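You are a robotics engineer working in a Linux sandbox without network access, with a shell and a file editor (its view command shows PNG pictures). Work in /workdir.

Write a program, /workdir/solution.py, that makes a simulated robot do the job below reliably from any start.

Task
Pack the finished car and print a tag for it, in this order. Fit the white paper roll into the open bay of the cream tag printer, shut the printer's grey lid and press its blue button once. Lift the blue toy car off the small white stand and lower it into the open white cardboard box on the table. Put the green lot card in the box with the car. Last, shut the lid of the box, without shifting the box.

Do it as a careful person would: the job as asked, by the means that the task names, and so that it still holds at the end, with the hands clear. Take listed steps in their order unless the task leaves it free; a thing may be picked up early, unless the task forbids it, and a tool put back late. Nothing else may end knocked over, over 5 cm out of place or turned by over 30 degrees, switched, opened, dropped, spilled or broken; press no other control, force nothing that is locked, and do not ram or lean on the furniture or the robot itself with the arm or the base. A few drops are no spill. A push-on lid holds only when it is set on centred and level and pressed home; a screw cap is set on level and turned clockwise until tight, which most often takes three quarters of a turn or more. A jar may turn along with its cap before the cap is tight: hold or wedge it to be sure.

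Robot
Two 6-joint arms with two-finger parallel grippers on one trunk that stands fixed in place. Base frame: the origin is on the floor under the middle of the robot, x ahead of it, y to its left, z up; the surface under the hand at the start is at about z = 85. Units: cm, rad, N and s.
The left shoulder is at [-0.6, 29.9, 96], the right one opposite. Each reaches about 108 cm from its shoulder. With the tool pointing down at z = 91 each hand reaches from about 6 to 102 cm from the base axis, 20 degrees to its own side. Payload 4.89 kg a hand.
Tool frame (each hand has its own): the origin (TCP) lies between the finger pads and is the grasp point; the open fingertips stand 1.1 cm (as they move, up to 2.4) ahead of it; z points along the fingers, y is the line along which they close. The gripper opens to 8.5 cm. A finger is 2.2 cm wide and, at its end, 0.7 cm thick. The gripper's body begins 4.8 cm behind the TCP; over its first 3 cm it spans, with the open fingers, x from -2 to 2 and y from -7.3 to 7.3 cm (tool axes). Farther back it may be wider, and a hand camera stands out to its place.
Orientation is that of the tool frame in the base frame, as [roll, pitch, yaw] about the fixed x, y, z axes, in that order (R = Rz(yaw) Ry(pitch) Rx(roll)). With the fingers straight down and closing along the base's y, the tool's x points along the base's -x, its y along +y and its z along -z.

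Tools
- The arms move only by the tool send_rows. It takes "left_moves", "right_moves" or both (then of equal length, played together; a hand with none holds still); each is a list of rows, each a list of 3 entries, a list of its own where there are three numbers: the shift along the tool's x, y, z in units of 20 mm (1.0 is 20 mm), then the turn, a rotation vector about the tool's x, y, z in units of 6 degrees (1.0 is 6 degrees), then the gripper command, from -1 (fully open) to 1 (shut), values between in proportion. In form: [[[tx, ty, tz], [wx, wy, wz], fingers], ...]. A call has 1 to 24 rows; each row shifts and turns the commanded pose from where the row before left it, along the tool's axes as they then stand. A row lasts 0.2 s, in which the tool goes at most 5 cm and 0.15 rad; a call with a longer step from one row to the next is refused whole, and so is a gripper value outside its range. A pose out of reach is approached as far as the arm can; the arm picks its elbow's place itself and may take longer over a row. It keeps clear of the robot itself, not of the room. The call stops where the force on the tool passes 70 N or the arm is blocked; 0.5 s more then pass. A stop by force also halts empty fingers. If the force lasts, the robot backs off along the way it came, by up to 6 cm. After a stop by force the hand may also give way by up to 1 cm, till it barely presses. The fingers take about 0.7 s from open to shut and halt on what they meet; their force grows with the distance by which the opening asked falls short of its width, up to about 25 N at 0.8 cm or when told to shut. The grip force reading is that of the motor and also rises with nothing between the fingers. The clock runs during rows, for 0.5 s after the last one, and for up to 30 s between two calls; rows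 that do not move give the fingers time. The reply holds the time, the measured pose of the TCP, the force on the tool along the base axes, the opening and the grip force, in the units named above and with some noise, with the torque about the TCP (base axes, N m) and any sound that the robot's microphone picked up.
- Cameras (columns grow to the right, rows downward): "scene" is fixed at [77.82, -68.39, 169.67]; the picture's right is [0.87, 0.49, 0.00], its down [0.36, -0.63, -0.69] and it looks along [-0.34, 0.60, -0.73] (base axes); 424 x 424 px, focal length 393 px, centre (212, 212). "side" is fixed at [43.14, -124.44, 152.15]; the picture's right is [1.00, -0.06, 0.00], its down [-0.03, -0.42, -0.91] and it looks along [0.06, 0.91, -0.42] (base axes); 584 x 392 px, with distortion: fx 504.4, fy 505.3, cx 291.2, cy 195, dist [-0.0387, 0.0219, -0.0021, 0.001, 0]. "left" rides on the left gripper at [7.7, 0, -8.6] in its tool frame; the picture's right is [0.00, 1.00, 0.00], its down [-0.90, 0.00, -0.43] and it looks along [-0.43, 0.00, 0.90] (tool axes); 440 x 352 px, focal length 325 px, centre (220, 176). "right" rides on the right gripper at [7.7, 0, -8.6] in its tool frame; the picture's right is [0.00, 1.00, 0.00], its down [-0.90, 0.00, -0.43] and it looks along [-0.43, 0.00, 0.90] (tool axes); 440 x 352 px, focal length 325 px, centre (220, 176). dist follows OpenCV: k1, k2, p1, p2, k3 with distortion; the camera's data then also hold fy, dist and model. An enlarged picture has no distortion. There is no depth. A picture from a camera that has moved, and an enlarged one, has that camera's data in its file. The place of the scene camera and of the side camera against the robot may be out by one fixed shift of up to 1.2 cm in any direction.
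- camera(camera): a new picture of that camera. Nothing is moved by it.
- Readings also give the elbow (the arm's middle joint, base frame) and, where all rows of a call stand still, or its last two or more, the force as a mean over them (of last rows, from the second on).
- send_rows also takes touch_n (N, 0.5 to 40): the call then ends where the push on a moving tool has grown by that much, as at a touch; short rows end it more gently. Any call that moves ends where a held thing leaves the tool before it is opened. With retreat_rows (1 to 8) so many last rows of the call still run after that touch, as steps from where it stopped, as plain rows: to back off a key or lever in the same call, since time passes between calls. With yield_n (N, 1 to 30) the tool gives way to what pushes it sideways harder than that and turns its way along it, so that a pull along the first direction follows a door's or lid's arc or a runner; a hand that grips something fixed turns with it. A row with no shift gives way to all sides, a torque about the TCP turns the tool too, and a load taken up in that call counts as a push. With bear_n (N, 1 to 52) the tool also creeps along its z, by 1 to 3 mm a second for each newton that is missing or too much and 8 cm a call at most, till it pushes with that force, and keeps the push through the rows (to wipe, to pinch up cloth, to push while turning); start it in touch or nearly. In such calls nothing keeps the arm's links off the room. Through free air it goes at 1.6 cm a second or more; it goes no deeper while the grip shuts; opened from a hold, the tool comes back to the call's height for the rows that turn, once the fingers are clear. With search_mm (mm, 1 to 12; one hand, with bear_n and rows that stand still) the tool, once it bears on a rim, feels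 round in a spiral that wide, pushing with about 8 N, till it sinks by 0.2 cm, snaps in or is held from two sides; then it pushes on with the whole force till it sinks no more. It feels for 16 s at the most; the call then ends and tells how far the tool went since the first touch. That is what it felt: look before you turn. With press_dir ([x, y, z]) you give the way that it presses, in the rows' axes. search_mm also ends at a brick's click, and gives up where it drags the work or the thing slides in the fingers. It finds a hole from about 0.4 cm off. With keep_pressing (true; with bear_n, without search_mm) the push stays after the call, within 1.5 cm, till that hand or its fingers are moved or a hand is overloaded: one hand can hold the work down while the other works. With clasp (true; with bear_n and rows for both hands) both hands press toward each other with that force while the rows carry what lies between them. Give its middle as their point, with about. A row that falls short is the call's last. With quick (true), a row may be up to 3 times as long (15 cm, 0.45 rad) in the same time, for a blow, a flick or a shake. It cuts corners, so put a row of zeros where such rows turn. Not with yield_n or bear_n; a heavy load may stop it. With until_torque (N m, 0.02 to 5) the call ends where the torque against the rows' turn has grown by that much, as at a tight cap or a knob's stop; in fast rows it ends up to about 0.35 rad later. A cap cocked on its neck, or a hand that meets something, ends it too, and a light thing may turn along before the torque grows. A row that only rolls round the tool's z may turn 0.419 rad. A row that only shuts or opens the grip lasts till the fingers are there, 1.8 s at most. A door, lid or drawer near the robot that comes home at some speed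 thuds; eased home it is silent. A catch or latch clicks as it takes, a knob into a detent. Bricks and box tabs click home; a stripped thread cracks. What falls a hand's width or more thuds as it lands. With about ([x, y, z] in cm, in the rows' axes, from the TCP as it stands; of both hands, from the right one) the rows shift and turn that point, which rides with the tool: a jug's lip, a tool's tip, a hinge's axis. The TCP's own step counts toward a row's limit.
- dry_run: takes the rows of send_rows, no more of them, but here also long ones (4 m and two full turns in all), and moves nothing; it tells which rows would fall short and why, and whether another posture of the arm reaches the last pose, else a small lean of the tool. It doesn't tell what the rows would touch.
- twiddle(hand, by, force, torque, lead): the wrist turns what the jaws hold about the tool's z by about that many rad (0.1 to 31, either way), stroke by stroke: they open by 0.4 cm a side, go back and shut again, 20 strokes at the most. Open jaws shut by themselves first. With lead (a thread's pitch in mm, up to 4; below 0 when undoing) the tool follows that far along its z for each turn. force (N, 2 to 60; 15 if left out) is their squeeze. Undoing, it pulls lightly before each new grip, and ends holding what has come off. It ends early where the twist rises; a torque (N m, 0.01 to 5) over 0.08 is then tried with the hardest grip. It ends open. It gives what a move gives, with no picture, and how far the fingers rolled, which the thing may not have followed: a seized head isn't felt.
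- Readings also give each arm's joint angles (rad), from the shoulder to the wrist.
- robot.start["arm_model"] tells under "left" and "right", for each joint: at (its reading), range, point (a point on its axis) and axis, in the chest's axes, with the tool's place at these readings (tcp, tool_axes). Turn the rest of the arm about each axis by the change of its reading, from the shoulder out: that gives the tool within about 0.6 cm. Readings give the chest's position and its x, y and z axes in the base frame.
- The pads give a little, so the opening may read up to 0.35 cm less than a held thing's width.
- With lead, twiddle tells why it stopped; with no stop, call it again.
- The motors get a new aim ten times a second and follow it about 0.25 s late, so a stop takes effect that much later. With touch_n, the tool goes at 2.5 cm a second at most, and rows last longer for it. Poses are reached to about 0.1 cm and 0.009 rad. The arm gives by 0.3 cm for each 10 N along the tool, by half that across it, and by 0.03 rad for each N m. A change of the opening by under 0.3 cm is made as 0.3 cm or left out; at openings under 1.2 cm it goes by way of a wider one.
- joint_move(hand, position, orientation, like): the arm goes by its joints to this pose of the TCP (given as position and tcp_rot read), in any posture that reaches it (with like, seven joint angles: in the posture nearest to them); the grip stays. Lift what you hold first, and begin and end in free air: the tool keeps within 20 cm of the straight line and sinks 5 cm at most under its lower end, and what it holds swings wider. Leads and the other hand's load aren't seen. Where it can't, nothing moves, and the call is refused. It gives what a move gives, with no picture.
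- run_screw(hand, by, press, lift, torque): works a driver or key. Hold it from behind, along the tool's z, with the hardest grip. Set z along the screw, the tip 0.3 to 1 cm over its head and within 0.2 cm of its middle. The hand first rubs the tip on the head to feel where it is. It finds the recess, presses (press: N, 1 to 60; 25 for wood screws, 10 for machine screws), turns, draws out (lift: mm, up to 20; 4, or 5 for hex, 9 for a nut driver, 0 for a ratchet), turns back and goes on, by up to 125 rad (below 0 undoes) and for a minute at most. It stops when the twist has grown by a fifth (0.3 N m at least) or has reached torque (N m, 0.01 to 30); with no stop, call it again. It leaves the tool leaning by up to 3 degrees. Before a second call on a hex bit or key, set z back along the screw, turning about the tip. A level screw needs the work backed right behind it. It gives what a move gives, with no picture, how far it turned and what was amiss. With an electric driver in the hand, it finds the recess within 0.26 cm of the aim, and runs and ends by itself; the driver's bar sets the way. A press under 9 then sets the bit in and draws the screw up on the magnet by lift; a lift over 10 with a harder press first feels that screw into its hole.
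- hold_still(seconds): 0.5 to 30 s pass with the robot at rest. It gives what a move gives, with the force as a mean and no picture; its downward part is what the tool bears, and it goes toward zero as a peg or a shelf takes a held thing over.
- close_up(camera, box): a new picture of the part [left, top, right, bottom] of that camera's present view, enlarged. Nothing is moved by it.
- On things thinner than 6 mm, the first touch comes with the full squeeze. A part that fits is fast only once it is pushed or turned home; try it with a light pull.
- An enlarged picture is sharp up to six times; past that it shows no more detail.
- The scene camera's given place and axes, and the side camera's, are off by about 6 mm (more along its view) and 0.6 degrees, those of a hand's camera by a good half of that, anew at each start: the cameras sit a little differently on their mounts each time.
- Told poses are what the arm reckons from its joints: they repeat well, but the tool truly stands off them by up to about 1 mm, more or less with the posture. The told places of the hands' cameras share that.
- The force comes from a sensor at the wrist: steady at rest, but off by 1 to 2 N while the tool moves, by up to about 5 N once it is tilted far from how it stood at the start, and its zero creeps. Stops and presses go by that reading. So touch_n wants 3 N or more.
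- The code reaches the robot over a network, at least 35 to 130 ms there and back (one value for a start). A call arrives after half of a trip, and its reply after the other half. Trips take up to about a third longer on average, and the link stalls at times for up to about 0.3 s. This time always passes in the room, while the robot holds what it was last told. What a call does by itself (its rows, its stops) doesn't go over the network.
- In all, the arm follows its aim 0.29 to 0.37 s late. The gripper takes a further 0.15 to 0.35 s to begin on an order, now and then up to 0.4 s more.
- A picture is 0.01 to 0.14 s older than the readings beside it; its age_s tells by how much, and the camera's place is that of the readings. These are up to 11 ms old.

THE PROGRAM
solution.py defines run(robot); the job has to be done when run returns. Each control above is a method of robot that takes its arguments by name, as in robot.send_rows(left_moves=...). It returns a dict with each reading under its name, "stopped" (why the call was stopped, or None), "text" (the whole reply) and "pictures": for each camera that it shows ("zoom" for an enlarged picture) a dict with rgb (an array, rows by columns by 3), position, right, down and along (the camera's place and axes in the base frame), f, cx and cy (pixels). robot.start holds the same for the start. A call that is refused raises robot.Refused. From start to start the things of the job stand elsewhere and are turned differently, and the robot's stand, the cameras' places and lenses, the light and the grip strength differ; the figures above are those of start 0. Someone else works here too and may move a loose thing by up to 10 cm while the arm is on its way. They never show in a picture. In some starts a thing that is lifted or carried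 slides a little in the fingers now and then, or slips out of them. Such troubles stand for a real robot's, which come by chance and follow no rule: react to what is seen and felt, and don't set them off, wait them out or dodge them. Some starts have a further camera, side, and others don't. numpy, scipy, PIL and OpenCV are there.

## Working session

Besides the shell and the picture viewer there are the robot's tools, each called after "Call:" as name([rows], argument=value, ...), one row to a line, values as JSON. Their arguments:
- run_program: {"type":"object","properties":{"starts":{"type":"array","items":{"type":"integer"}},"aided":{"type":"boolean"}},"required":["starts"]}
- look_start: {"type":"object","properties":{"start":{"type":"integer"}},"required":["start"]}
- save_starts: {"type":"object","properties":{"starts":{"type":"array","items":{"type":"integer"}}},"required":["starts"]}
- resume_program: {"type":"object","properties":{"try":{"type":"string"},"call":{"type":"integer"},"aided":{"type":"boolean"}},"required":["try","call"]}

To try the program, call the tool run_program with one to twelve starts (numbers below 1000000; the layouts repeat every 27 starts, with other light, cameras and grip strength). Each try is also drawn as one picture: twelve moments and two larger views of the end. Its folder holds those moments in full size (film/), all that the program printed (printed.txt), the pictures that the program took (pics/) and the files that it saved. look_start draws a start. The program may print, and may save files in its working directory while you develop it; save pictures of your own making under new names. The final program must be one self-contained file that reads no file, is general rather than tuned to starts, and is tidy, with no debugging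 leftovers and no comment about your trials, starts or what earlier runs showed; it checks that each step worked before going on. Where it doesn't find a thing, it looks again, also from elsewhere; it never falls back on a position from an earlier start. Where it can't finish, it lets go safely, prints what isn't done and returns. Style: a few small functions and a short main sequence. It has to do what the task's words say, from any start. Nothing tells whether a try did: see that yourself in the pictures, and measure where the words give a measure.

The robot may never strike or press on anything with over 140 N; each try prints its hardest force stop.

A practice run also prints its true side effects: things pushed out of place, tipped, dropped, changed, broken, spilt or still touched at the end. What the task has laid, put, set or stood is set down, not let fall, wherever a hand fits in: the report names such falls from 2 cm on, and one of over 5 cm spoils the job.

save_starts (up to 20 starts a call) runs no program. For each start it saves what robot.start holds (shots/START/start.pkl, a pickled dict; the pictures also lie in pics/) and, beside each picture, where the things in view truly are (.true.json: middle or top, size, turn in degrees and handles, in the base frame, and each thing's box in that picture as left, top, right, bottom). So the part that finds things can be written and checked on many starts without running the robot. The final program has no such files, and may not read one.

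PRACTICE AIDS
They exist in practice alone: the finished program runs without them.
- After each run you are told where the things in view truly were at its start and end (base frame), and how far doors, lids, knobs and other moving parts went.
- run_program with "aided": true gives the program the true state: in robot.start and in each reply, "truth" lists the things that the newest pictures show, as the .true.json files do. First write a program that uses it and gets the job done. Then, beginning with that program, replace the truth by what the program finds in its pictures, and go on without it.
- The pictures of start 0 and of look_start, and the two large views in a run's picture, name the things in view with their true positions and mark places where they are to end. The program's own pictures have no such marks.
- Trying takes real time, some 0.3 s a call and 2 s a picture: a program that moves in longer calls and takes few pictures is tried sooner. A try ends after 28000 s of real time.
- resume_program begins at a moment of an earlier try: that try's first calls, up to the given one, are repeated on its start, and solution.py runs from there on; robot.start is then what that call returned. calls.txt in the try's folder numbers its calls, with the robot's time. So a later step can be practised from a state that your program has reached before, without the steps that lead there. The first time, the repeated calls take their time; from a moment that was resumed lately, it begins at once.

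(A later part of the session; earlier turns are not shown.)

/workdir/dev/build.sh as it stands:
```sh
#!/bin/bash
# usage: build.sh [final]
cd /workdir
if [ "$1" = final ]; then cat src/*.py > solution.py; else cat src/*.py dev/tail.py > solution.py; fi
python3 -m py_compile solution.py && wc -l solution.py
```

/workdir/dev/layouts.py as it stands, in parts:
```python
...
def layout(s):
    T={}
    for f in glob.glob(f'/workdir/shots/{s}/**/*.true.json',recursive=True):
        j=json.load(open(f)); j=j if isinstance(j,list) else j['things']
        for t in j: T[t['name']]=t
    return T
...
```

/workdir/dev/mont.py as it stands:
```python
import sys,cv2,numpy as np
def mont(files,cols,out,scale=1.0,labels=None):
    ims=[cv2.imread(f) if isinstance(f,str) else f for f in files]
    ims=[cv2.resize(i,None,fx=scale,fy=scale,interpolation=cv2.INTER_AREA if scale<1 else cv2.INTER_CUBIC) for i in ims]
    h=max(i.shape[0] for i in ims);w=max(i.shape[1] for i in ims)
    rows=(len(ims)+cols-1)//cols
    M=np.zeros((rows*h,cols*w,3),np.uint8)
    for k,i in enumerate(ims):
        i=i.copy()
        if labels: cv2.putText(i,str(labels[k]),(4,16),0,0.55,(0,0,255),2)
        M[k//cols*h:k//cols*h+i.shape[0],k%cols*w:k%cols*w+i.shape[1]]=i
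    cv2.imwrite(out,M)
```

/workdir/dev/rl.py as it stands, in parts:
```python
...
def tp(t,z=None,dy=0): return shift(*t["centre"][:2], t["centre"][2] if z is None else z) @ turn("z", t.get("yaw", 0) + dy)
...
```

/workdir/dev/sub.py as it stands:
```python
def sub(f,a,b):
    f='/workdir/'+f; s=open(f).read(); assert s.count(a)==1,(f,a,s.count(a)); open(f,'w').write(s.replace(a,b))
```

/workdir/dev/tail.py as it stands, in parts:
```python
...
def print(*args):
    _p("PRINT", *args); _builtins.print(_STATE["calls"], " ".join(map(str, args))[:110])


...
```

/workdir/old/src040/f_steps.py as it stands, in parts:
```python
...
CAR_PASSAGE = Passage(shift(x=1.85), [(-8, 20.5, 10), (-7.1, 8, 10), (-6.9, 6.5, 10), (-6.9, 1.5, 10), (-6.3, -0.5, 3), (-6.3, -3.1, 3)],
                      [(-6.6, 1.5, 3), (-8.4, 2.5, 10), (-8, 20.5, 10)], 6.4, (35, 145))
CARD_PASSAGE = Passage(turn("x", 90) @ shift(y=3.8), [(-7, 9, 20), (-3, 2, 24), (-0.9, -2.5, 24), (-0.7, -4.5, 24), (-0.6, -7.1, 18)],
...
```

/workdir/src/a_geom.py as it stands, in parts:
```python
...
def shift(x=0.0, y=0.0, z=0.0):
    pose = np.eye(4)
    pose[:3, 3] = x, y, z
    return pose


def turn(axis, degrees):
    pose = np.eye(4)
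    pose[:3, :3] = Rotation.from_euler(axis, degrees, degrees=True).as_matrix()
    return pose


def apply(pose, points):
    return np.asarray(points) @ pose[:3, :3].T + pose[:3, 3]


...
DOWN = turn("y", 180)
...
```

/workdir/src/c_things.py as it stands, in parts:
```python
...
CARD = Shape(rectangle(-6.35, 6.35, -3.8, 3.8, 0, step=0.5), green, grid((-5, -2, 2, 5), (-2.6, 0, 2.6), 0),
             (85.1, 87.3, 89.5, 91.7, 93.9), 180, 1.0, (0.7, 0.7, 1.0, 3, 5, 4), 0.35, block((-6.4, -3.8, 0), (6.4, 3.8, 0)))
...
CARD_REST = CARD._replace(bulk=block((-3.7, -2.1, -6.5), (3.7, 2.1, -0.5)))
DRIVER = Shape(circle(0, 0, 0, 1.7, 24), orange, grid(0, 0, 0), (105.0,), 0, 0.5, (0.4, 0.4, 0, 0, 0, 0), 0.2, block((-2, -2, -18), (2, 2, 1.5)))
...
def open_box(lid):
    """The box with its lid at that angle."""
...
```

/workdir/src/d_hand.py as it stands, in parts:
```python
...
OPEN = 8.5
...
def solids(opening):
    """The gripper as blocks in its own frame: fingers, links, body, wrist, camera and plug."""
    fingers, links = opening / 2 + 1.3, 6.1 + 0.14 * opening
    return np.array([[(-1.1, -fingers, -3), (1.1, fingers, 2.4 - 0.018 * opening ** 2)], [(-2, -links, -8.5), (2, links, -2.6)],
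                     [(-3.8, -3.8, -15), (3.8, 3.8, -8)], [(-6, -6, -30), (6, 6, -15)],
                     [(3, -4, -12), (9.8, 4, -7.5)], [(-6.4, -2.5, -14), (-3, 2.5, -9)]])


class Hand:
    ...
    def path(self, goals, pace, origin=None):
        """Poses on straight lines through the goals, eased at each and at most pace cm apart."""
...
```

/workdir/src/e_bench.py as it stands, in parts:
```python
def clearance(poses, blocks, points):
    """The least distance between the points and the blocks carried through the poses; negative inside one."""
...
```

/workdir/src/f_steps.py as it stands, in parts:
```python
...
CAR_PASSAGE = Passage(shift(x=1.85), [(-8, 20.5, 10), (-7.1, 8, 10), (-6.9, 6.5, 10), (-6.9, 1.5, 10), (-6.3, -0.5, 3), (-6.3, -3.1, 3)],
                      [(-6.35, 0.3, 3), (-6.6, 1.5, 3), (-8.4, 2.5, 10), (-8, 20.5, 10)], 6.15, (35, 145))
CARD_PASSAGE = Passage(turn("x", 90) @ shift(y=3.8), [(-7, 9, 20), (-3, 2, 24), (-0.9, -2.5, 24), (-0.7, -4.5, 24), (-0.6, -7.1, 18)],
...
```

Call:
run_program(starts=[46,49,51,54,55,56], aided=true)

```text
start 46: the program ran to its end; ended at 387 s after 181 calls; force stops 0; side effects: none; picture: runs/043_start46/film.png
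truly, at the start (base frame, cm): tag roll middle [33.5, -13.9, 88.0], turned 159.0 degrees; printer lid middle [89.1, -25.5, 98.4], turned to 80.0 degrees (shut 0.0, open 105.0); print button middle [77.5, -28.9, 93.5], slid to -0.0 (shut 0.0, open 0.3); toy car middle [58.7, 34.2, 91.5], turned -35.0 degrees; toy box middle [39.7, 9.0, 89.3], turned 46.0 degrees; lot card middle [38.9, -37.0, 91.7], turned -90.0 degrees; box lid middle [34.9, 13.6, 99.8], turned to 100.0 degrees (shut 0.0, open 150.0); direction switch middle [61.5, -11.5, 103.9], slid to -0.5 (shut -0.5, open 0.5); cordless screwdriver middle [63.5, -11.5, 97.5], turned -90.0 degrees; tape measure middle [39.0, -37.0, 88.3], turned -90.0 degrees; spare wheel middle [55.7, -25.3, 86.0], turned -47.0 degrees; parts tray middle [57.5, -24.5, 86.8], turned -88.0 degrees; start button middle [61.9, 6.5, 88.7], slid to -0.0 (shut 0.0, open 0.3); spare wheel middle [59.1, -27.2, 86.0], turned -71.0 degrees; spare wheel middle [55.8, -21.5, 86.0], turned -82.0 degrees; car roof middle [56.0, 16.4, 85.3], turned -80.0 degrees
truly, at the end (base frame, cm): tag roll middle [84.1, -25.4, 89.3], turned 180.0 degrees; printer lid middle [85.1, -25.5, 93.9], turned to -0.0 degrees (shut 0.0, open 105.0); print button middle [77.5, -28.9, 93.5], slid to -0.0 (shut 0.0, open 0.3); toy car middle [40.3, 8.5, 88.9], turned 137.0 degrees; toy box middle [40.0, 8.7, 89.3], turned 46.0 degrees; lot card middle [37.2, 11.2, 89.0], turned 47.0 degrees; box lid middle [40.4, 8.3, 93.6], turned to -0.0 degrees (shut 0.0, open 150.0); tape measure middle [39.0, -37.0, 88.3], turned -90.0 degrees; bench scale tare button middle [54.9, -54.0, 86.9], slid to -0.0 (shut 0.0, open 0.2); bench scale middle [63.5, -48.5, 85.9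], turned -90.0 degrees
truly, parts that move: printer lid turns from 0 (shut) to 105 (open) degrees: 80 at the start, -0 to 80 on the way, -0 at the end; print button slides from 0 (shut) to 3 (open) mm: -0 at the start, -0 to 2.4 on the way, -0 at the end; box lid turns from 0 (shut) to 150 (open) degrees: 100 at the start, -0 to 100.6 on the way, -0 at the end; direction switch slides from -5 (shut) to 5 (open) mm: -5 at the start, -5 to -5 on the way, -5 at the end; start button slides from 0 (shut) to 3 (open) mm: -0 at the start, -0 to -0 on the way, -0 at the end; front left wheel turns from 0 (shut) to 360 (open) degrees: 0 at the start, -0.6 to 0 on the way, -0.6 at the end; front right wheel turns from 0 (shut) to 360 (open) degrees: 0 at the start, -0.6 to 0.5 on the way, -0.6 at the end; rear right wheel turns from 0 (shut) to 360 (open) degrees: 0 at the start, -1.1 to 0 on the way, -1.1 at the end
181 All done.

start 49: the program ran to its end; ended at 445 s after 225 calls; force stops 0; side effects: none; picture: runs/043_start49/film.png
truly, at the start (base frame, cm): tag roll middle [35.9, -18.5, 88.0], turned 50.0 degrees; printer roll bay top [84.4, -30.5, 86.4], turned -90.0 degrees; printer lid middle [89.1, -30.5, 98.4], turned to 80.0 degrees (shut 0.0, open 105.0); print button middle [77.5, -33.9, 93.5], slid to -0.0 (shut 0.0, open 0.3); toy car middle [58.7, 29.2, 91.5], turned -35.0 degrees; toy box middle [38.1, 2.2, 89.3], turned 10.0 degrees; lot card middle [39.0, -42.0, 91.7], turned -90.0 degrees; box lid middle [36.9, 8.7, 99.8], turned to 100.0 degrees (shut 0.0, open 150.0); direction switch middle [61.6, -16.5, 103.9], slid to -0.5 (shut -0.5, open 0.5); tape measure middle [39.0, -42.0, 88.3], turned -90.0 degrees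; cordless screwdriver middle [63.5, -16.5, 97.5], turned -90.0 degrees; start button middle [61.9, 1.5, 88.7], slid to -0.0 (shut 0.0, open 0.3); spare wheel middle [55.7, -30.3, 86.0], turned -47.0 degrees; stop button middle [61.9, -4.5, 88.7], slid to -0.0 (shut 0.0, open 0.3); car roof middle [56.0, 11.5, 85.3], turned -80.0 degrees; parts tray middle [57.5, -29.5, 86.8], turned -88.0 degrees
truly, at the end (base frame, cm): tag roll middle [84.2, -30.7, 89.2], turned -179.0 degrees; printer lid middle [85.1, -30.5, 93.9], turned to -0.0 degrees (shut 0.0, open 105.0); print button middle [77.5, -33.9, 93.5], slid to -0.0 (shut 0.0, open 0.3); toy car middle [38.3, 1.4, 88.9], turned -81.0 degrees; toy box middle [38.2, 2.0, 89.3], turned 10.0 degrees; lot card middle [37.8, 5.6, 88.9], turned 9.0 degrees; box lid middle [38.3, 1.4, 93.6], turned to -0.0 degrees (shut 0.0, open 150.0); tape measure middle [39.0, -42.0, 88.3], turned -90.0 degrees; bench scale tare button middle [54.9, -59.0, 86.9], slid to -0.0 (shut 0.0, open 0.2); bench scale middle [63.5, -53.5, 85.9], turned -90.0 degrees; spare wheel middle [55.7, -30.3, 86.0], turned -47.0 degrees; direction switch middle [61.6, -16.5, 103.9], slid to -0.5 (shut -0.5, open 0.5); car roof middle [43.2, 86.1, 93.3], turned -90.0 degrees; spare wheel middle [59.1, -32.2, 86.0], turned -71.0 degrees; rear left wheel middle [47.2, 82.4, 89.4], turned to 0.1 degrees (shut 0.0, open 360.0)
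truly, parts that move: printer lid turns from 0 (shut) to 105 (open) degrees: 80 at the start, -0 to 80 on the way, -0 at the end; print button slides from 0 (shut) to 3 (open) mm: -0 at the start, -0 to 2.4 on the way, -0 at the end; box lid turns from 0 (shut) to 150 (open) degrees: 100 at the start, -0 to 100.5 on the way, -0 at the end; direction switch slides from -5 (shut) to 5 (open) mm: -5 at the start, -5 to -5 on the way, -5 at the end; start button slides from 0 (shut) to 3 (open) mm: -0 at the start, -0 to -0 on the way, -0 at the end; stop button slides from 0 (shut) to 3 (open) mm: -0 at the start, -0 to -0 on the way, -0 at the end; front right wheel turns from 0 (shut) to 360 (open) degrees: 0 at the start, -0.7 to 0 on the way, -0.7 at the end; front left wheel turns from 0 (shut) to 360 (open) degrees: 0 at the start, 0 to 8.8 on the way, 8.8 at the end
37 Trouble: the roll slipped out of the fingers
225 All done.

start 51: the program ran to its end; ended at 384 s after 183 calls; force stops 0; side effects: none; picture: runs/043_start51/film.png
truly, at the start (base frame, cm): tag roll middle [39.4, -13.5, 88.0], turned 17.0 degrees; printer roll bay top [84.4, -30.5, 86.4], turned -90.0 degrees; printer lid middle [89.1, -30.5, 98.4], turned to 80.0 degrees (shut 0.0, open 105.0); print button middle [77.5, -33.9, 93.5], slid to -0.0 (shut 0.0, open 0.3); toy car middle [58.7, 29.2, 91.5], turned -35.0 degrees; toy box middle [35.5, 2.8, 89.3], turned 71.0 degrees; lot card middle [39.0, -42.0, 91.7], turned -90.0 degrees; box lid middle [29.3, 5.0, 99.8], turned to 100.0 degrees (shut 0.0, open 150.0); direction switch middle [61.6, -16.5, 103.9], slid to -0.5 (shut -0.5, open 0.5); bonnet screw middle [56.8, 26.5, 92.3], turned -35.0 degrees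; front right wheel middle [52.9, 27.3, 89.7], turned to 0.0 degrees (shut 0.0, open 360.0); front left wheel middle [58.9, 23.1, 89.7], turned to 0.0 degrees (shut 0.0, open 360.0); car roof middle [59.7, 30.6, 94.1], turned -35.0 degrees; roof screw middle [60.1, 31.2, 94.2], turned -35.0 degrees; cordless screwdriver middle [63.5, -16.5, 97.5], turned -90.0 degrees; car roof middle [56.0, 11.5, 85.3], turned -80.0 degrees
truly, at the end (base frame, cm): tag roll middle [84.3, -30.4, 89.3], turned 0.0 degrees; printer lid middle [85.1, -30.5, 93.9], turned to -0.0 degrees (shut 0.0, open 105.0); print button middle [77.5, -33.9, 93.5], slid to -0.0 (shut 0.0, open 0.3); toy car middle [36.2, 2.4, 88.9], turned 161.0 degrees; toy box middle [35.7, 2.7, 89.3], turned 71.0 degrees; lot card middle [32.3, 3.8, 88.9], turned 71.0 degrees; box lid middle [36.3, 2.5, 93.6], turned to -0.0 degrees (shut 0.0, open 150.0); tape measure middle [39.0, -42.0, 88.3], turned -90.0 degrees; bench scale tare button middle [54.9, -59.0, 86.9], slid to -0.0 (shut 0.0, open 0.2); bench scale middle [63.5, -53.5, 85.9], turned -90.0 degrees; spare wheel middle [55.7, -30.3, 86.0], turned -47.0 degrees; direction switch middle [61.6, -16.5, 103.9], slid to -0.5 (shut -0.5, open 0.5); spare wheel middle [59.1, -32.2, 86.0], turned -71.0 degrees; car roof middle [43.2, 86.1, 93.3], turned -90.0 degrees; rear left wheel middle [47.2, 82.4, 89.4], turned to 0.1 degrees (shut 0.0, open 360.0)
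truly, parts that move: printer lid turns from 0 (shut) to 105 (open) degrees: 80 at the start, -0 to 80 on the way, -0 at the end; print button slides from 0 (shut) to 3 (open) mm: -0 at the start, -0 to 2.4 on the way, -0 at the end; box lid turns from 0 (shut) to 150 (open) degrees: 100 at the start, -0 to 101.5 on the way, -0 at the end; direction switch slides from -5 (shut) to 5 (open) mm: -5 at the start, -5 to -5 on the way, -5 at the end; front right wheel turns from 0 (shut) to 360 (open) degrees: 0 at the start, -0.1 to 9.1 on the way, 9.1 at the end; front left wheel turns from 0 (shut) to 360 (open) degrees: 0 at the start, -0.3 to 0.1 on the way, 0.1 at the end; rear left wheel turns from 0 (shut) to 360 (open) degrees: 0 at the start, -0.4 to 0.1 on the way, 0.1 at the end; bench scale tare button slides from 0 (shut) to 2 (open) mm: -0 at the start, -0 to -0 on the way, -0 at the end
183 All done.

start 54: the program ran to its end; ended at 383 s after 184 calls; force stops 0; side effects: none; picture: runs/043_start54/film.png
truly, at the start (base frame, cm): tag roll middle [44.0, -15.0, 88.0], turned -42.0 degrees; printer roll bay top [84.4, -25.5, 86.4], turned -90.0 degrees; printer lid middle [89.1, -25.5, 98.4], turned to 80.0 degrees (shut 0.0, open 105.0); print button middle [77.5, -28.9, 93.5], slid to -0.0 (shut 0.0, open 0.3); toy car middle [58.7, 34.2, 91.5], turned -35.0 degrees; toy box middle [36.6, 1.7, 89.3], turned -81.0 degrees; lot card middle [39.0, -37.0, 91.7], turned -90.0 degrees; box lid middle [43.1, 2.7, 99.8], turned to 100.0 degrees (shut 0.0, open 150.0); direction switch middle [61.6, -11.5, 103.9], slid to -0.5 (shut -0.5, open 0.5); start button middle [61.9, 6.5, 88.7], slid to -0.0 (shut 0.0, open 0.3);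 cordless screwdriver middle [63.5, -11.5, 97.5], turned -90.0 degrees; stop button middle [61.9, 0.5, 88.7], slid to -0.0 (shut 0.0, open 0.3); car roof middle [56.0, 16.5, 85.3], turned -80.0 degrees; tape measure middle [39.0, -37.0, 88.3], turned -90.0 degrees; bonnet screw middle [56.8, 31.5, 92.3], turned -35.0 degrees; front left wheel middle [58.9, 28.1, 89.7], turned to 0.0 degrees (shut 0.0, open 360.0)
truly, at the end (base frame, cm): tag roll middle [84.3, -25.3, 89.3], turned -1.0 degrees; printer lid middle [85.1, -25.5, 93.9], turned to -0.0 degrees (shut 0.0, open 105.0); print button middle [77.5, -28.9, 93.5], slid to -0.0 (shut 0.0, open 0.3); toy car middle [35.7, 1.2, 88.9], turned -172.0 degrees; toy box middle [36.3, 1.6, 89.3], turned -82.0 degrees; lot card middle [39.8, 2.2, 88.9], turned 98.0 degrees; box lid middle [35.8, 1.6, 93.6], turned to -0.0 degrees (shut 0.0, open 150.0); tape measure middle [39.0, -37.0, 88.3], turned -90.0 degrees; bench scale tare button middle [54.9, -54.0, 86.9], slid to -0.0 (shut 0.0, open 0.2); bench scale middle [63.5, -48.5, 85.9], turned -90.0 degrees
truly, parts that move: printer lid turns from 0 (shut) to 105 (open) degrees: 80 at the start, -0 to 80 on the way, -0 at the end; print button slides from 0 (shut) to 3 (open) mm: -0 at the start, -0 to 2.4 on the way, -0 at the end; box lid turns from 0 (shut) to 150 (open) degrees: 100 at the start, -0 to 100.9 on the way, -0 at the end; direction switch slides from -5 (shut) to 5 (open) mm: -5 at the start, -5 to -5 on the way, -5 at the end; start button slides from 0 (shut) to 3 (open) mm: -0 at the start, -0 to -0 on the way, -0 at the end; stop button slides from 0 (shut) to 3 (open) mm: -0 at the start, -0 to -0 on the way, -0 at the end; front left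 wheel turns from 0 (shut) to 360 (open) degrees: 0 at the start, 0 to 13.9 on the way, 13.9 at the end; rear left wheel turns from 0 (shut) to 360 (open) degrees: 0 at the start, 0 to 0.9 on the way, 0.9 at the end
184 All done.

start 55: the program ran to its end; ended at 429 s after 220 calls; force stops 0; side effects: none; picture: runs/043_start55/film.png
truly, at the start (base frame, cm): tag roll middle [36.9, -9.1, 88.0], turned 146.0 degrees; printer lid middle [89.1, -25.5, 98.4], turned to 80.0 degrees (shut 0.0, open 105.0); print button middle [77.5, -28.9, 93.5], slid to -0.0 (shut 0.0, open 0.3); toy car middle [58.7, 34.2, 91.5], turned -35.0 degrees; toy box middle [37.0, 11.1, 89.3], turned -1.0 degrees; lot card middle [38.9, -37.0, 91.7], turned -90.0 degrees; box lid middle [37.1, 17.7, 99.8], turned to 100.0 degrees (shut 0.0, open 150.0); cordless screwdriver middle [63.5, -11.5, 97.5], turned -90.0 degrees; tape measure middle [39.0, -37.0, 88.3], turned -90.0 degrees; spare wheel middle [55.7, -25.3, 86.0], turned -47.0 degrees; parts tray middle [57.5, -24.5, 86.8], turned -88.0 degrees; spare wheel middle [55.8, -21.5, 86.0], turned -82.0 degrees; spare wheel middle [59.1, -27.2, 86.0], turned -71.0 degrees; spare wheel middle [59.3, -23.1, 86.0], turned -58.0 degrees; bonnet screw middle [56.8, 31.5, 92.3], turned -35.0 degrees; spare screw middle [53.0, -10.6, 85.8], turned -130.0 degrees
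truly, at the end (base frame, cm): tag roll middle [84.6, -25.4, 89.2], turned -180.0 degrees; printer lid middle [85.1, -25.5, 93.9], turned to -0.0 degrees (shut 0.0, open 105.0); print button middle [77.5, -28.9, 93.5], slid to -0.0 (shut 0.0, open 0.3); toy car middle [36.8, 10.5, 88.9], turned -92.0 degrees; toy box middle [37.0, 10.9, 89.3], turned -1.0 degrees; lot card middle [37.2, 14.7, 88.9], turned -2.0 degrees; box lid middle [37.0, 10.3, 93.6], turned to -0.0 degrees (shut 0.0, open 150.0); tape measure middle [39.0, -37.0, 88.3], turned -90.0 degrees; bench scale tare button middle [54.9, -54.0, 86.9], slid to -0.0 (shut 0.0, open 0.2); bench scale middle [63.5, -48.5, 85.9], turned -90.0 degrees
truly, parts that move: printer lid turns from 0 (shut) to 105 (open) degrees: 80 at the start, -0 to 80 on the way, -0 at the end; print button slides from 0 (shut) to 3 (open) mm: -0 at the start, -0 to 2.4 on the way, -0 at the end; box lid turns from 0 (shut) to 150 (open) degrees: 100 at the start, -0 to 100.5 on the way, -0 at the end; rear left wheel turns from 0 (shut) to 360 (open) degrees: 0 at the start, -0.9 to 0.1 on the way, -0.4 at the end; front left wheel turns from 0 (shut) to 360 (open) degrees: 0 at the start, -0.3 to 0.7 on the way, 0.6 at the end; direction switch slides from -5 (shut) to 5 (open) mm: -5 at the start, -5 to -5 on the way, -5 at the end; bench scale tare button slides from 0 (shut) to 2 (open) mm: -0 at the start, -0 to -0 on the way, -0 at the end; lamp switch turns from -12 (shut) to 12 (open) degrees: -12 at the start, -12 to -12 on the way, -12 at the end
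31 Trouble: the roll is no longer in sight
220 All done.

start 56: the program ran to its end; ended at 363 s after 181 calls; force stops 0; side effects: none; picture: runs/043_start56/film.png
truly, at the start (base frame, cm): tag roll middle [45.8, -23.6, 88.0], turned -66.0 degrees; printer lid middle [94.1, -30.5, 98.4], turned to 80.0 degrees (shut 0.0, open 105.0); print button middle [82.5, -33.9, 93.5], slid to -0.0 (shut 0.0, open 0.3); toy car middle [63.7, 29.2, 91.5], turned -35.0 degrees; toy box middle [41.8, -1.9, 89.3], turned 177.0 degrees; lot card middle [44.0, -42.0, 91.7], turned -90.0 degrees; box lid middle [41.5, -8.5, 99.8], turned to 100.0 degrees (shut 0.0, open 150.0); tape measure middle [44.0, -42.0, 88.3], turned -90.0 degrees; car roof middle [61.0, 11.5, 85.3], turned -80.0 degrees; cordless screwdriver middle [68.5, -16.5, 97.5], turned -90.0 degrees; start button middle [66.9, 1.5, 88.7], slid to -0.0 (shut 0.0, open 0.3); front right wheel middle [57.9, 27.3, 89.7], turned to 0.0 degrees (shut 0.0, open 360.0); stop button middle [66.9, -4.5, 88.7], slid to -0.0 (shut 0.0, open 0.3); spare screw middle [58.9, -12.5, 85.8], turned -70.0 degrees; front left wheel middle [63.9, 23.1, 89.7], turned to 0.0 degrees (shut 0.0, open 360.0); parts tray middle [58.2, -15.0, 86.2], turned -92.0 degrees
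truly, at the end (base frame, cm): tag roll middle [89.6, -30.5, 89.3], turned 0.0 degrees; printer lid middle [90.1, -30.5, 93.9], turned to -0.0 degrees (shut 0.0, open 105.0); print button middle [82.5, -33.9, 93.5], slid to -0.0 (shut 0.0, open 0.3); toy car middle [41.5, -1.4, 88.9], turned -92.0 degrees; toy box middle [41.8, -1.8, 89.3], turned 178.0 degrees; lot card middle [41.6, -5.7, 89.0], turned -2.0 degrees; box lid middle [41.8, -1.3, 93.6], turned to -0.0 degrees (shut 0.0, open 150.0); tape measure middle [44.0, -42.0, 88.3], turned -90.0 degrees; bench scale tare button middle [59.9, -59.0, 86.9], slid to -0.0 (shut 0.0, open 0.2); bench scale middle [68.5, -53.5, 85.9], turned -90.0 degrees; car roof middle [48.2, 86.1, 93.3], turned -90.0 degrees
truly, parts that move: printer lid turns from 0 (shut) to 105 (open) degrees: 80 at the start, -0 to 80 on the way, -0 at the end; print button slides from 0 (shut) to 3 (open) mm: -0 at the start, -0 to 2.4 on the way, -0 at the end; box lid turns from 0 (shut) to 150 (open) degrees: 100 at the start, -0 to 100.3 on the way, -0 at the end; start button slides from 0 (shut) to 3 (open) mm: -0 at the start, -0 to -0 on the way, -0 at the end; front right wheel turns from 0 (shut) to 360 (open) degrees: 0 at the start, 0 to 10.8 on the way, 10.8 at the end; stop button slides from 0 (shut) to 3 (open) mm: -0 at the start, -0 to -0 on the way, -0 at the end; front left wheel turns from 0 (shut) to 360 (open) degrees: 0 at the start, 0 to 0 on the way, 0 at the end; rear right wheel turns from 0 (shut) to 360 (open) degrees: 0 at the start, 0 to 0.2 on the way, 0.2 at the end
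181 All done.
```

```bash
cd /workdir && for d in runs/043_*; do echo "## $d"; awk '/pack_car /,/pack_card/' $d/log.txt | grep "BOXMEAN2\|toy box\|TOUCH\|reseat\|TRUTH toy car" | cut -c1-130; done; grep -v "find\|BOXMEAN" runs/043_start55/log.txt | sed -n 1,16p | cut -c1-150
```

```text
## runs/043_start46
[83] BOXMEAN2 lid 100.0 true 100.0 box q 0.00 at [35.75 12.79 93.7 ] 47 err [-0.01 -0.13 -0.  ] 0.5
[100] reseat car q 0.43 by [ 0.12 -0.   -0.07] pivot -0.1 middle err [ 0.   -0.04 -0.17] tilt 10 true 10
[108] t=224.4 send_rows stopped=stopped in row 6 (left hand): TOUCH [] w=5.64,8.52
[109] t=226.0 TRUTH toy car [40.1, 8.7, 88.9] by 31.7 yaw 137.0 tilt 0 now None
[109] t=226.0 TRUTH toy box [39.7, 8.9, 89.3] by 0.1 yaw 46.0 tilt 0 now None
[110] t=230.8 TRUTH toy box [39.8, 8.9, 89.3] by 0.1 yaw 46.0 tilt 0 now None
## runs/043_start49
[129] BOXMEAN2 lid 100.0 true 100.0 box q 0.00 at [37.17  7.6  93.7 ] 10 err [ 0.02 -0.12 -0.  ] -0.3
[145] reseat car q 0.40 by [-0.16  0.    0.01] pivot 1.5 middle err [ 0.13 -0.01 -0.32] tilt 10 true 10
[153] t=289.9 send_rows stopped=stopped in row 6 (left hand): TOUCH [] w=5.64,8.52
[154] t=291.7 TRUTH toy car [38.3, 1.4, 88.9] by 34.6 yaw -81.0 tilt 0 now None
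[154] t=291.7 TRUTH toy box [38.2, 2.0, 89.3] by 0.2 yaw 10.0 tilt 0 now None
## runs/043_start51
[83] BOXMEAN2 lid 100.0 true 100.0 box q 0.00 at [30.43  4.56 93.7 ] 71 err [ 0.01 -0.23 -0.  ] -0.3
[101] reseat car q 0.44 by [-0.04 -0.   -0.15] pivot 1.5 middle err [ 0.19  0.07 -0.37] tilt 10 true 10
[109] t=219.6 send_rows stopped=stopped in row 6 (left hand): TOUCH [] w=5.66,8.5
[110] t=221.4 TRUTH toy car [36.1, 2.4, 88.9] by 35.2 yaw 161.0 tilt 0 now None
[110] t=221.4 TRUTH toy box [35.7, 2.7, 89.3] by 0.2 yaw 71.0 tilt 0 now None
## runs/043_start54
[83] BOXMEAN2 lid 100.0 true 100.0 box q 0.00 at [41.99  2.53 93.7 ] -81 err [ 0.02 -0.15 -0.  ] -0.4
[100] reseat car q 0.41 by [ 0.07  0.   -0.18] pivot 2.8 middle err [ 0.46  0.03 -0.43] tilt 10 true 10
[108] t=213.1 send_rows stopped=stopped in row 5 (left hand): TOUCH [] w=5.64,8.52
[109] t=214.9 TRUTH toy car [35.7, 1.2, 88.9] by 40.3 yaw -172.0 tilt 0 now None
[109] t=214.9 TRUTH toy box [36.3, 1.6, 89.3] by 0.3 yaw -82.0 tilt 0 now None
## runs/043_start55
[122] BOXMEAN2 lid 100.0 true 100.0 box q 0.00 at [36.88 16.69 93.7 ] -1 err [-0.21 -0.01 -0.  ] -0.0
[139] reseat car q 0.47 by [ 0.15 -0.   -0.14] pivot 0.1 middle err [0.12 0.01 0.09] tilt 10 true 10
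[147] t=272.2 send_rows stopped=stopped in row 7 (left hand): TOUCH [] w=5.63,8.51
[148] t=273.5 TRUTH toy car [36.8, 10.5, 88.9] by 32.4 yaw -92.0 tilt 0 now None
[148] t=273.5 TRUTH toy box [37.0, 10.9, 89.3] by 0.2 yaw -1.0 tilt 0 now None
## runs/043_start56
[83] BOXMEAN2 lid 100.0 true 100.0 box q 0.00 at [41.38 -7.5  93.7 ] 178 err [ 0.13  0.01 -0.  ] 0.7
[100] reseat car q 0.39 by [-0.47 -0.    0.18] pivot 2.8 middle err [ 0.02  0.01 -0.15] tilt 11 true 11
[108] t=207.6 send_rows stopped=stopped in row 6 (left hand): TOUCH [] w=5.63,8.47
[109] t=208.8 TRUTH toy car [41.5, -1.4, 88.9] by 37.9 yaw -92.0 tilt 0 now None
[109] t=208.8 TRUTH toy box [41.8, -1.8, 89.3] by 0.1 yaw 178.0 tilt 0 now None
[2] == load_roll t 0.0 cpu 0.8
[24] check (other 0.78) printer q 0.78 at [ 77.4  -28.85  93.95] 0 err [-0.1   0.05  0.05] 0.1
[26] room 13 of 13 8.06
[29] check (other 0.84) roll q 0.84 at [36.84 -8.98 90.92] 0 err [-0.06  0.12 -0.08] 0.0
[30] t=49.3 TRUTH tag roll [37.6, -1.0, 88.0] by 8.1 yaw 140.0 tilt 0 now None
[31] lost roll 0.056186203773205094 0.1862895947236281
[31] PRINT Trouble: the roll is no longer in sight
[42] check (other 0.77) printer q 0.77 at [ 77.41 -28.84  93.95] 0 err [-0.09  0.06  0.05] 0.1
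[42] share pale 0.0
[44] check (other 0.78) printer q 0.79 at [ 77.39 -28.84  93.95] 0 err [-0.11  0.06  0.05] 0.1
[66] room 6 of 13 2.77
[69] check (other 0.86) roll q 0.86 at [37.47 -0.9  91.06] 0 err [-0.13  0.1   0.06] 0.0
[71] check (other 0.78) roll q 0.78 at [37.45 -0.92 90.98] 0 err [-0.15  0.08 -0.02] 0.0
[74] t=120.3 SEAT tag roll left [ 0.06 -0.04  2.53] z 88.4 tilt 0 w 5.76 
[74] room 35 of 36 5.93
[80] reseat roll q 0.53 by [ 0.08  0.   -0.09] pivot -0.4 middle err [-0.02  0.08 -0.04] tilt 45 true 45
```

```bash
cd /workdir && python3 - <<'EOF'
import sys; sys.path.insert(0,'dev')
from sub import sub
sub('src/f_steps.py','[(-6.35, 0.3, 3), (-6.6, 1.5, 3), (-8.4, 2.5, 10), (-8, 20.5, 10)], 6.15,','[(-6.6, 1.5, 3), (-8.4, 2.5, 10), (-8, 20.5, 10)], 6.4,')
EOF
cat dev/layouts.py | head -30; grep -H "TRUTH tag roll.*88.0\] by [0-9]*\.[0-9]" runs/0*/log.txt | awk '{for(i=1;i<=NF;i++) if($i=="by" && $(i+1)>3 && $(i+1)<11) print}' | sed 's/runs.//;s/.log.txt//' | cut -c1-90
```

```text
import json,glob
def layout(s):
    T={}
    for f in glob.glob(f'/workdir/shots/{s}/**/*.true.json',recursive=True):
        j=json.load(open(f)); j=j if isinstance(j,list) else j['things']
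        for t in j: T[t['name']]=t
    return T
if __name__=='__main__':
    for s in range(27):
        T=layout(s); g=lambda n:T.get(n,{}).get('centre',[0,0])[:2]
        print(s,'roll',g('tag roll'),'box',g('toy box'),T['toy box']['yaw'],'car',g('toy car'),'card',g('lot card'),'drv',g('cordless screwdriver'))
018_start8:[7] t=10.1 TRUTH tag roll [34.7, -17.8, 88.0] by 8.0 yaw -14.0 tilt 0 now None
021_start0:[21] t=30.0 TRUTH tag roll [37.0, -13.4, 88.0] by 7.2 yaw -44.0 tilt 0 now None
022_start2:[9] t=17.2 TRUTH tag roll [39.3, -29.5, 88.0] by 8.8 yaw -59.0 tilt 0 now None
023_start13:[21] t=30.8 TRUTH tag roll [39.6, -3.4, 88.0] by 5.3 yaw 9.0 tilt 0 now None
024_start15:[30] t=55.8 TRUTH tag roll [44.1, -7.4, 88.0] by 3.5 yaw 155.0 tilt 0 now None
025_start31:[25] t=41.3 TRUTH tag roll [48.7, -30.7, 88.0] by 9.8 yaw 134.0 tilt 0 now Non
033_start21:[25] t=41.1 TRUTH tag roll [43.8, -10.7, 88.0] by 5.3 yaw -37.0 tilt 0 now Non
034_start3:[31] t=48.9 TRUTH tag roll [41.7, -12.4, 88.0] by 8.5 yaw 17.0 tilt 0 now None
034_start5:[31] t=51.6 TRUTH tag roll [39.6, -26.5, 88.0] by 9.6 yaw -140.0 tilt 0 now Non
035_start14:[30] t=49.7 TRUTH tag roll [43.6, -10.5, 88.0] by 6.3 yaw 16.0 tilt 0 now None
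036_start17:[30] t=47.4 TRUTH tag roll [47.5, -2.3, 88.0] by 6.4 yaw 63.0 tilt 0 now None
040_start19:[31] t=56.4 TRUTH tag roll [34.8, -21.5, 88.0] by 7.7 yaw 157.0 tilt 0 now Non
040_start20:[31] t=55.0 TRUTH tag roll [43.2, -12.2, 88.0] by 8.7 yaw 34.0 tilt 0 now None
042_start48:[31] t=49.3 TRUTH tag roll [37.5, -10.3, 88.0] by 9.0 yaw -38.0 tilt 0 now Non
043_start55:[30] t=49.3 TRUTH tag roll [37.6, -1.0, 88.0] by 8.1 yaw 140.0 tilt 0 now None
```

```bash
cd /workdir && cat > dev/t_moved.py <<'EOF'
exec(open('/workdir/dev/rl.py').read())
from layouts import layout
def scene(s):
    T=layout(s); box=tp(T['toy box'],93.7)@shift(0,5.6,0); card=tp(T['lot card'])
    drv=shift(card[0,3]+24.5,card[1,3]+25.5,105)
    parts=dict(box=apply(box,open_box(100).bulk),card=apply(card,CARD.bulk),rest=apply(card,CARD_REST.bulk),drv=apply(drv,DRIVER.bulk))
    return T,parts
gap=lambda p,pts: np.hypot(*(pts[:,:2]-p).T).min()-2.9
obs=[(8,34.7,-17.8),(0,37,-13.4),(2,39.3,-29.5),(13,39.6,-3.4),(15,44.1,-7.4),(4,48.7,-30.7),(21,43.8,-10.7),(3,41.7,-12.4),(5,39.6,-26.5),(14,43.6,-10.5),(17,47.5,-2.3),(19,34.8,-21.5),(20,43.2,-12.2),(21,37.5,-10.3),(1,37.6,-1)]
print('seen gaps',[(s,*[round(gap((x,y),v),1) for k,v in scene(s)[1].items() if k in('box','card')]) for s,x,y in obs])
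yaws = sorted(range(-90, 100, 15), key=lambda yaw: abs(yaw - 45)); grips=[turn("z", yaw) @ DOWN @ shift(z=0.5) for yaw in yaws]
rng=np.random.default_rng(0); out=[]
for s in range(27):
    T,parts=scene(s); pts=np.vstack(list(parts.values())); r=np.array(T['tag roll']['centre'][:2])
    for k in range(14):
        a=rng.uniform(0,6.283); p=r+rng.uniform(4,10)*np.array([np.cos(a),np.sin(a)])
        g=min(gap(p,v) for v in parts.values())
        if g<0.5 or p[0]<T['lot card']['centre'][0]-8: continue
        near=pts[np.hypot(*(pts[:,:2]-p).T)<15]
        room=max(clearance([shift(*p,91)@gr@shift(z=-b) for b in range(0,21,4)],solids(OPEN),near) for gr in grips) if g<7 else 9
        out.append((s,g,room,gap(p,parts['box'])))
out=np.array(out); print(len(out),'no room',[tuple(o.round(1)) for o in out if o[2]<=0.2]); print('room<1:',(out[:,2]<1).sum())
EOF
python3 dev/t_moved.py | sed 's/np.float64//g'
```

```text
seen gaps [(8, (19.6), (9.9)), (0, (2.3), (14.3)), (2, (17.3), (3.3)), (13, (9.2), (29.3)), (15, (16.8), (15.3)), (4, (23.4), (3.0)), (21, (10.1), (22.0)), (3, (11.1), (10.3)), (5, (8.2), (1.2)), (14, (15.9), (12.2)), (17, (3.1), (25.4)), (19, (16.8), (6.2)), (20, (14.3), (10.5)), (21, (7.9), (22.4)), (1, (3.6), (26.7))]
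312 no room [((2.0), (3.5), (0.0), (3.5)), ((2.0), (1.7), (-1.0), (1.7)), ((6.0), (1.1), (-0.6), (1.1)), ((9.0), (0.9), (-0.8), (0.9)), ((14.0), (1.5), (-0.1), (1.5)), ((14.0), (1.0), (-0.2), (1.0)), ((14.0), (0.7), (-0.9), (0.7))]
room<1: 22
```

```bash
cd /workdir && dev/build.sh && cp -r src old/src044
```

```text
1158 solution.py
```

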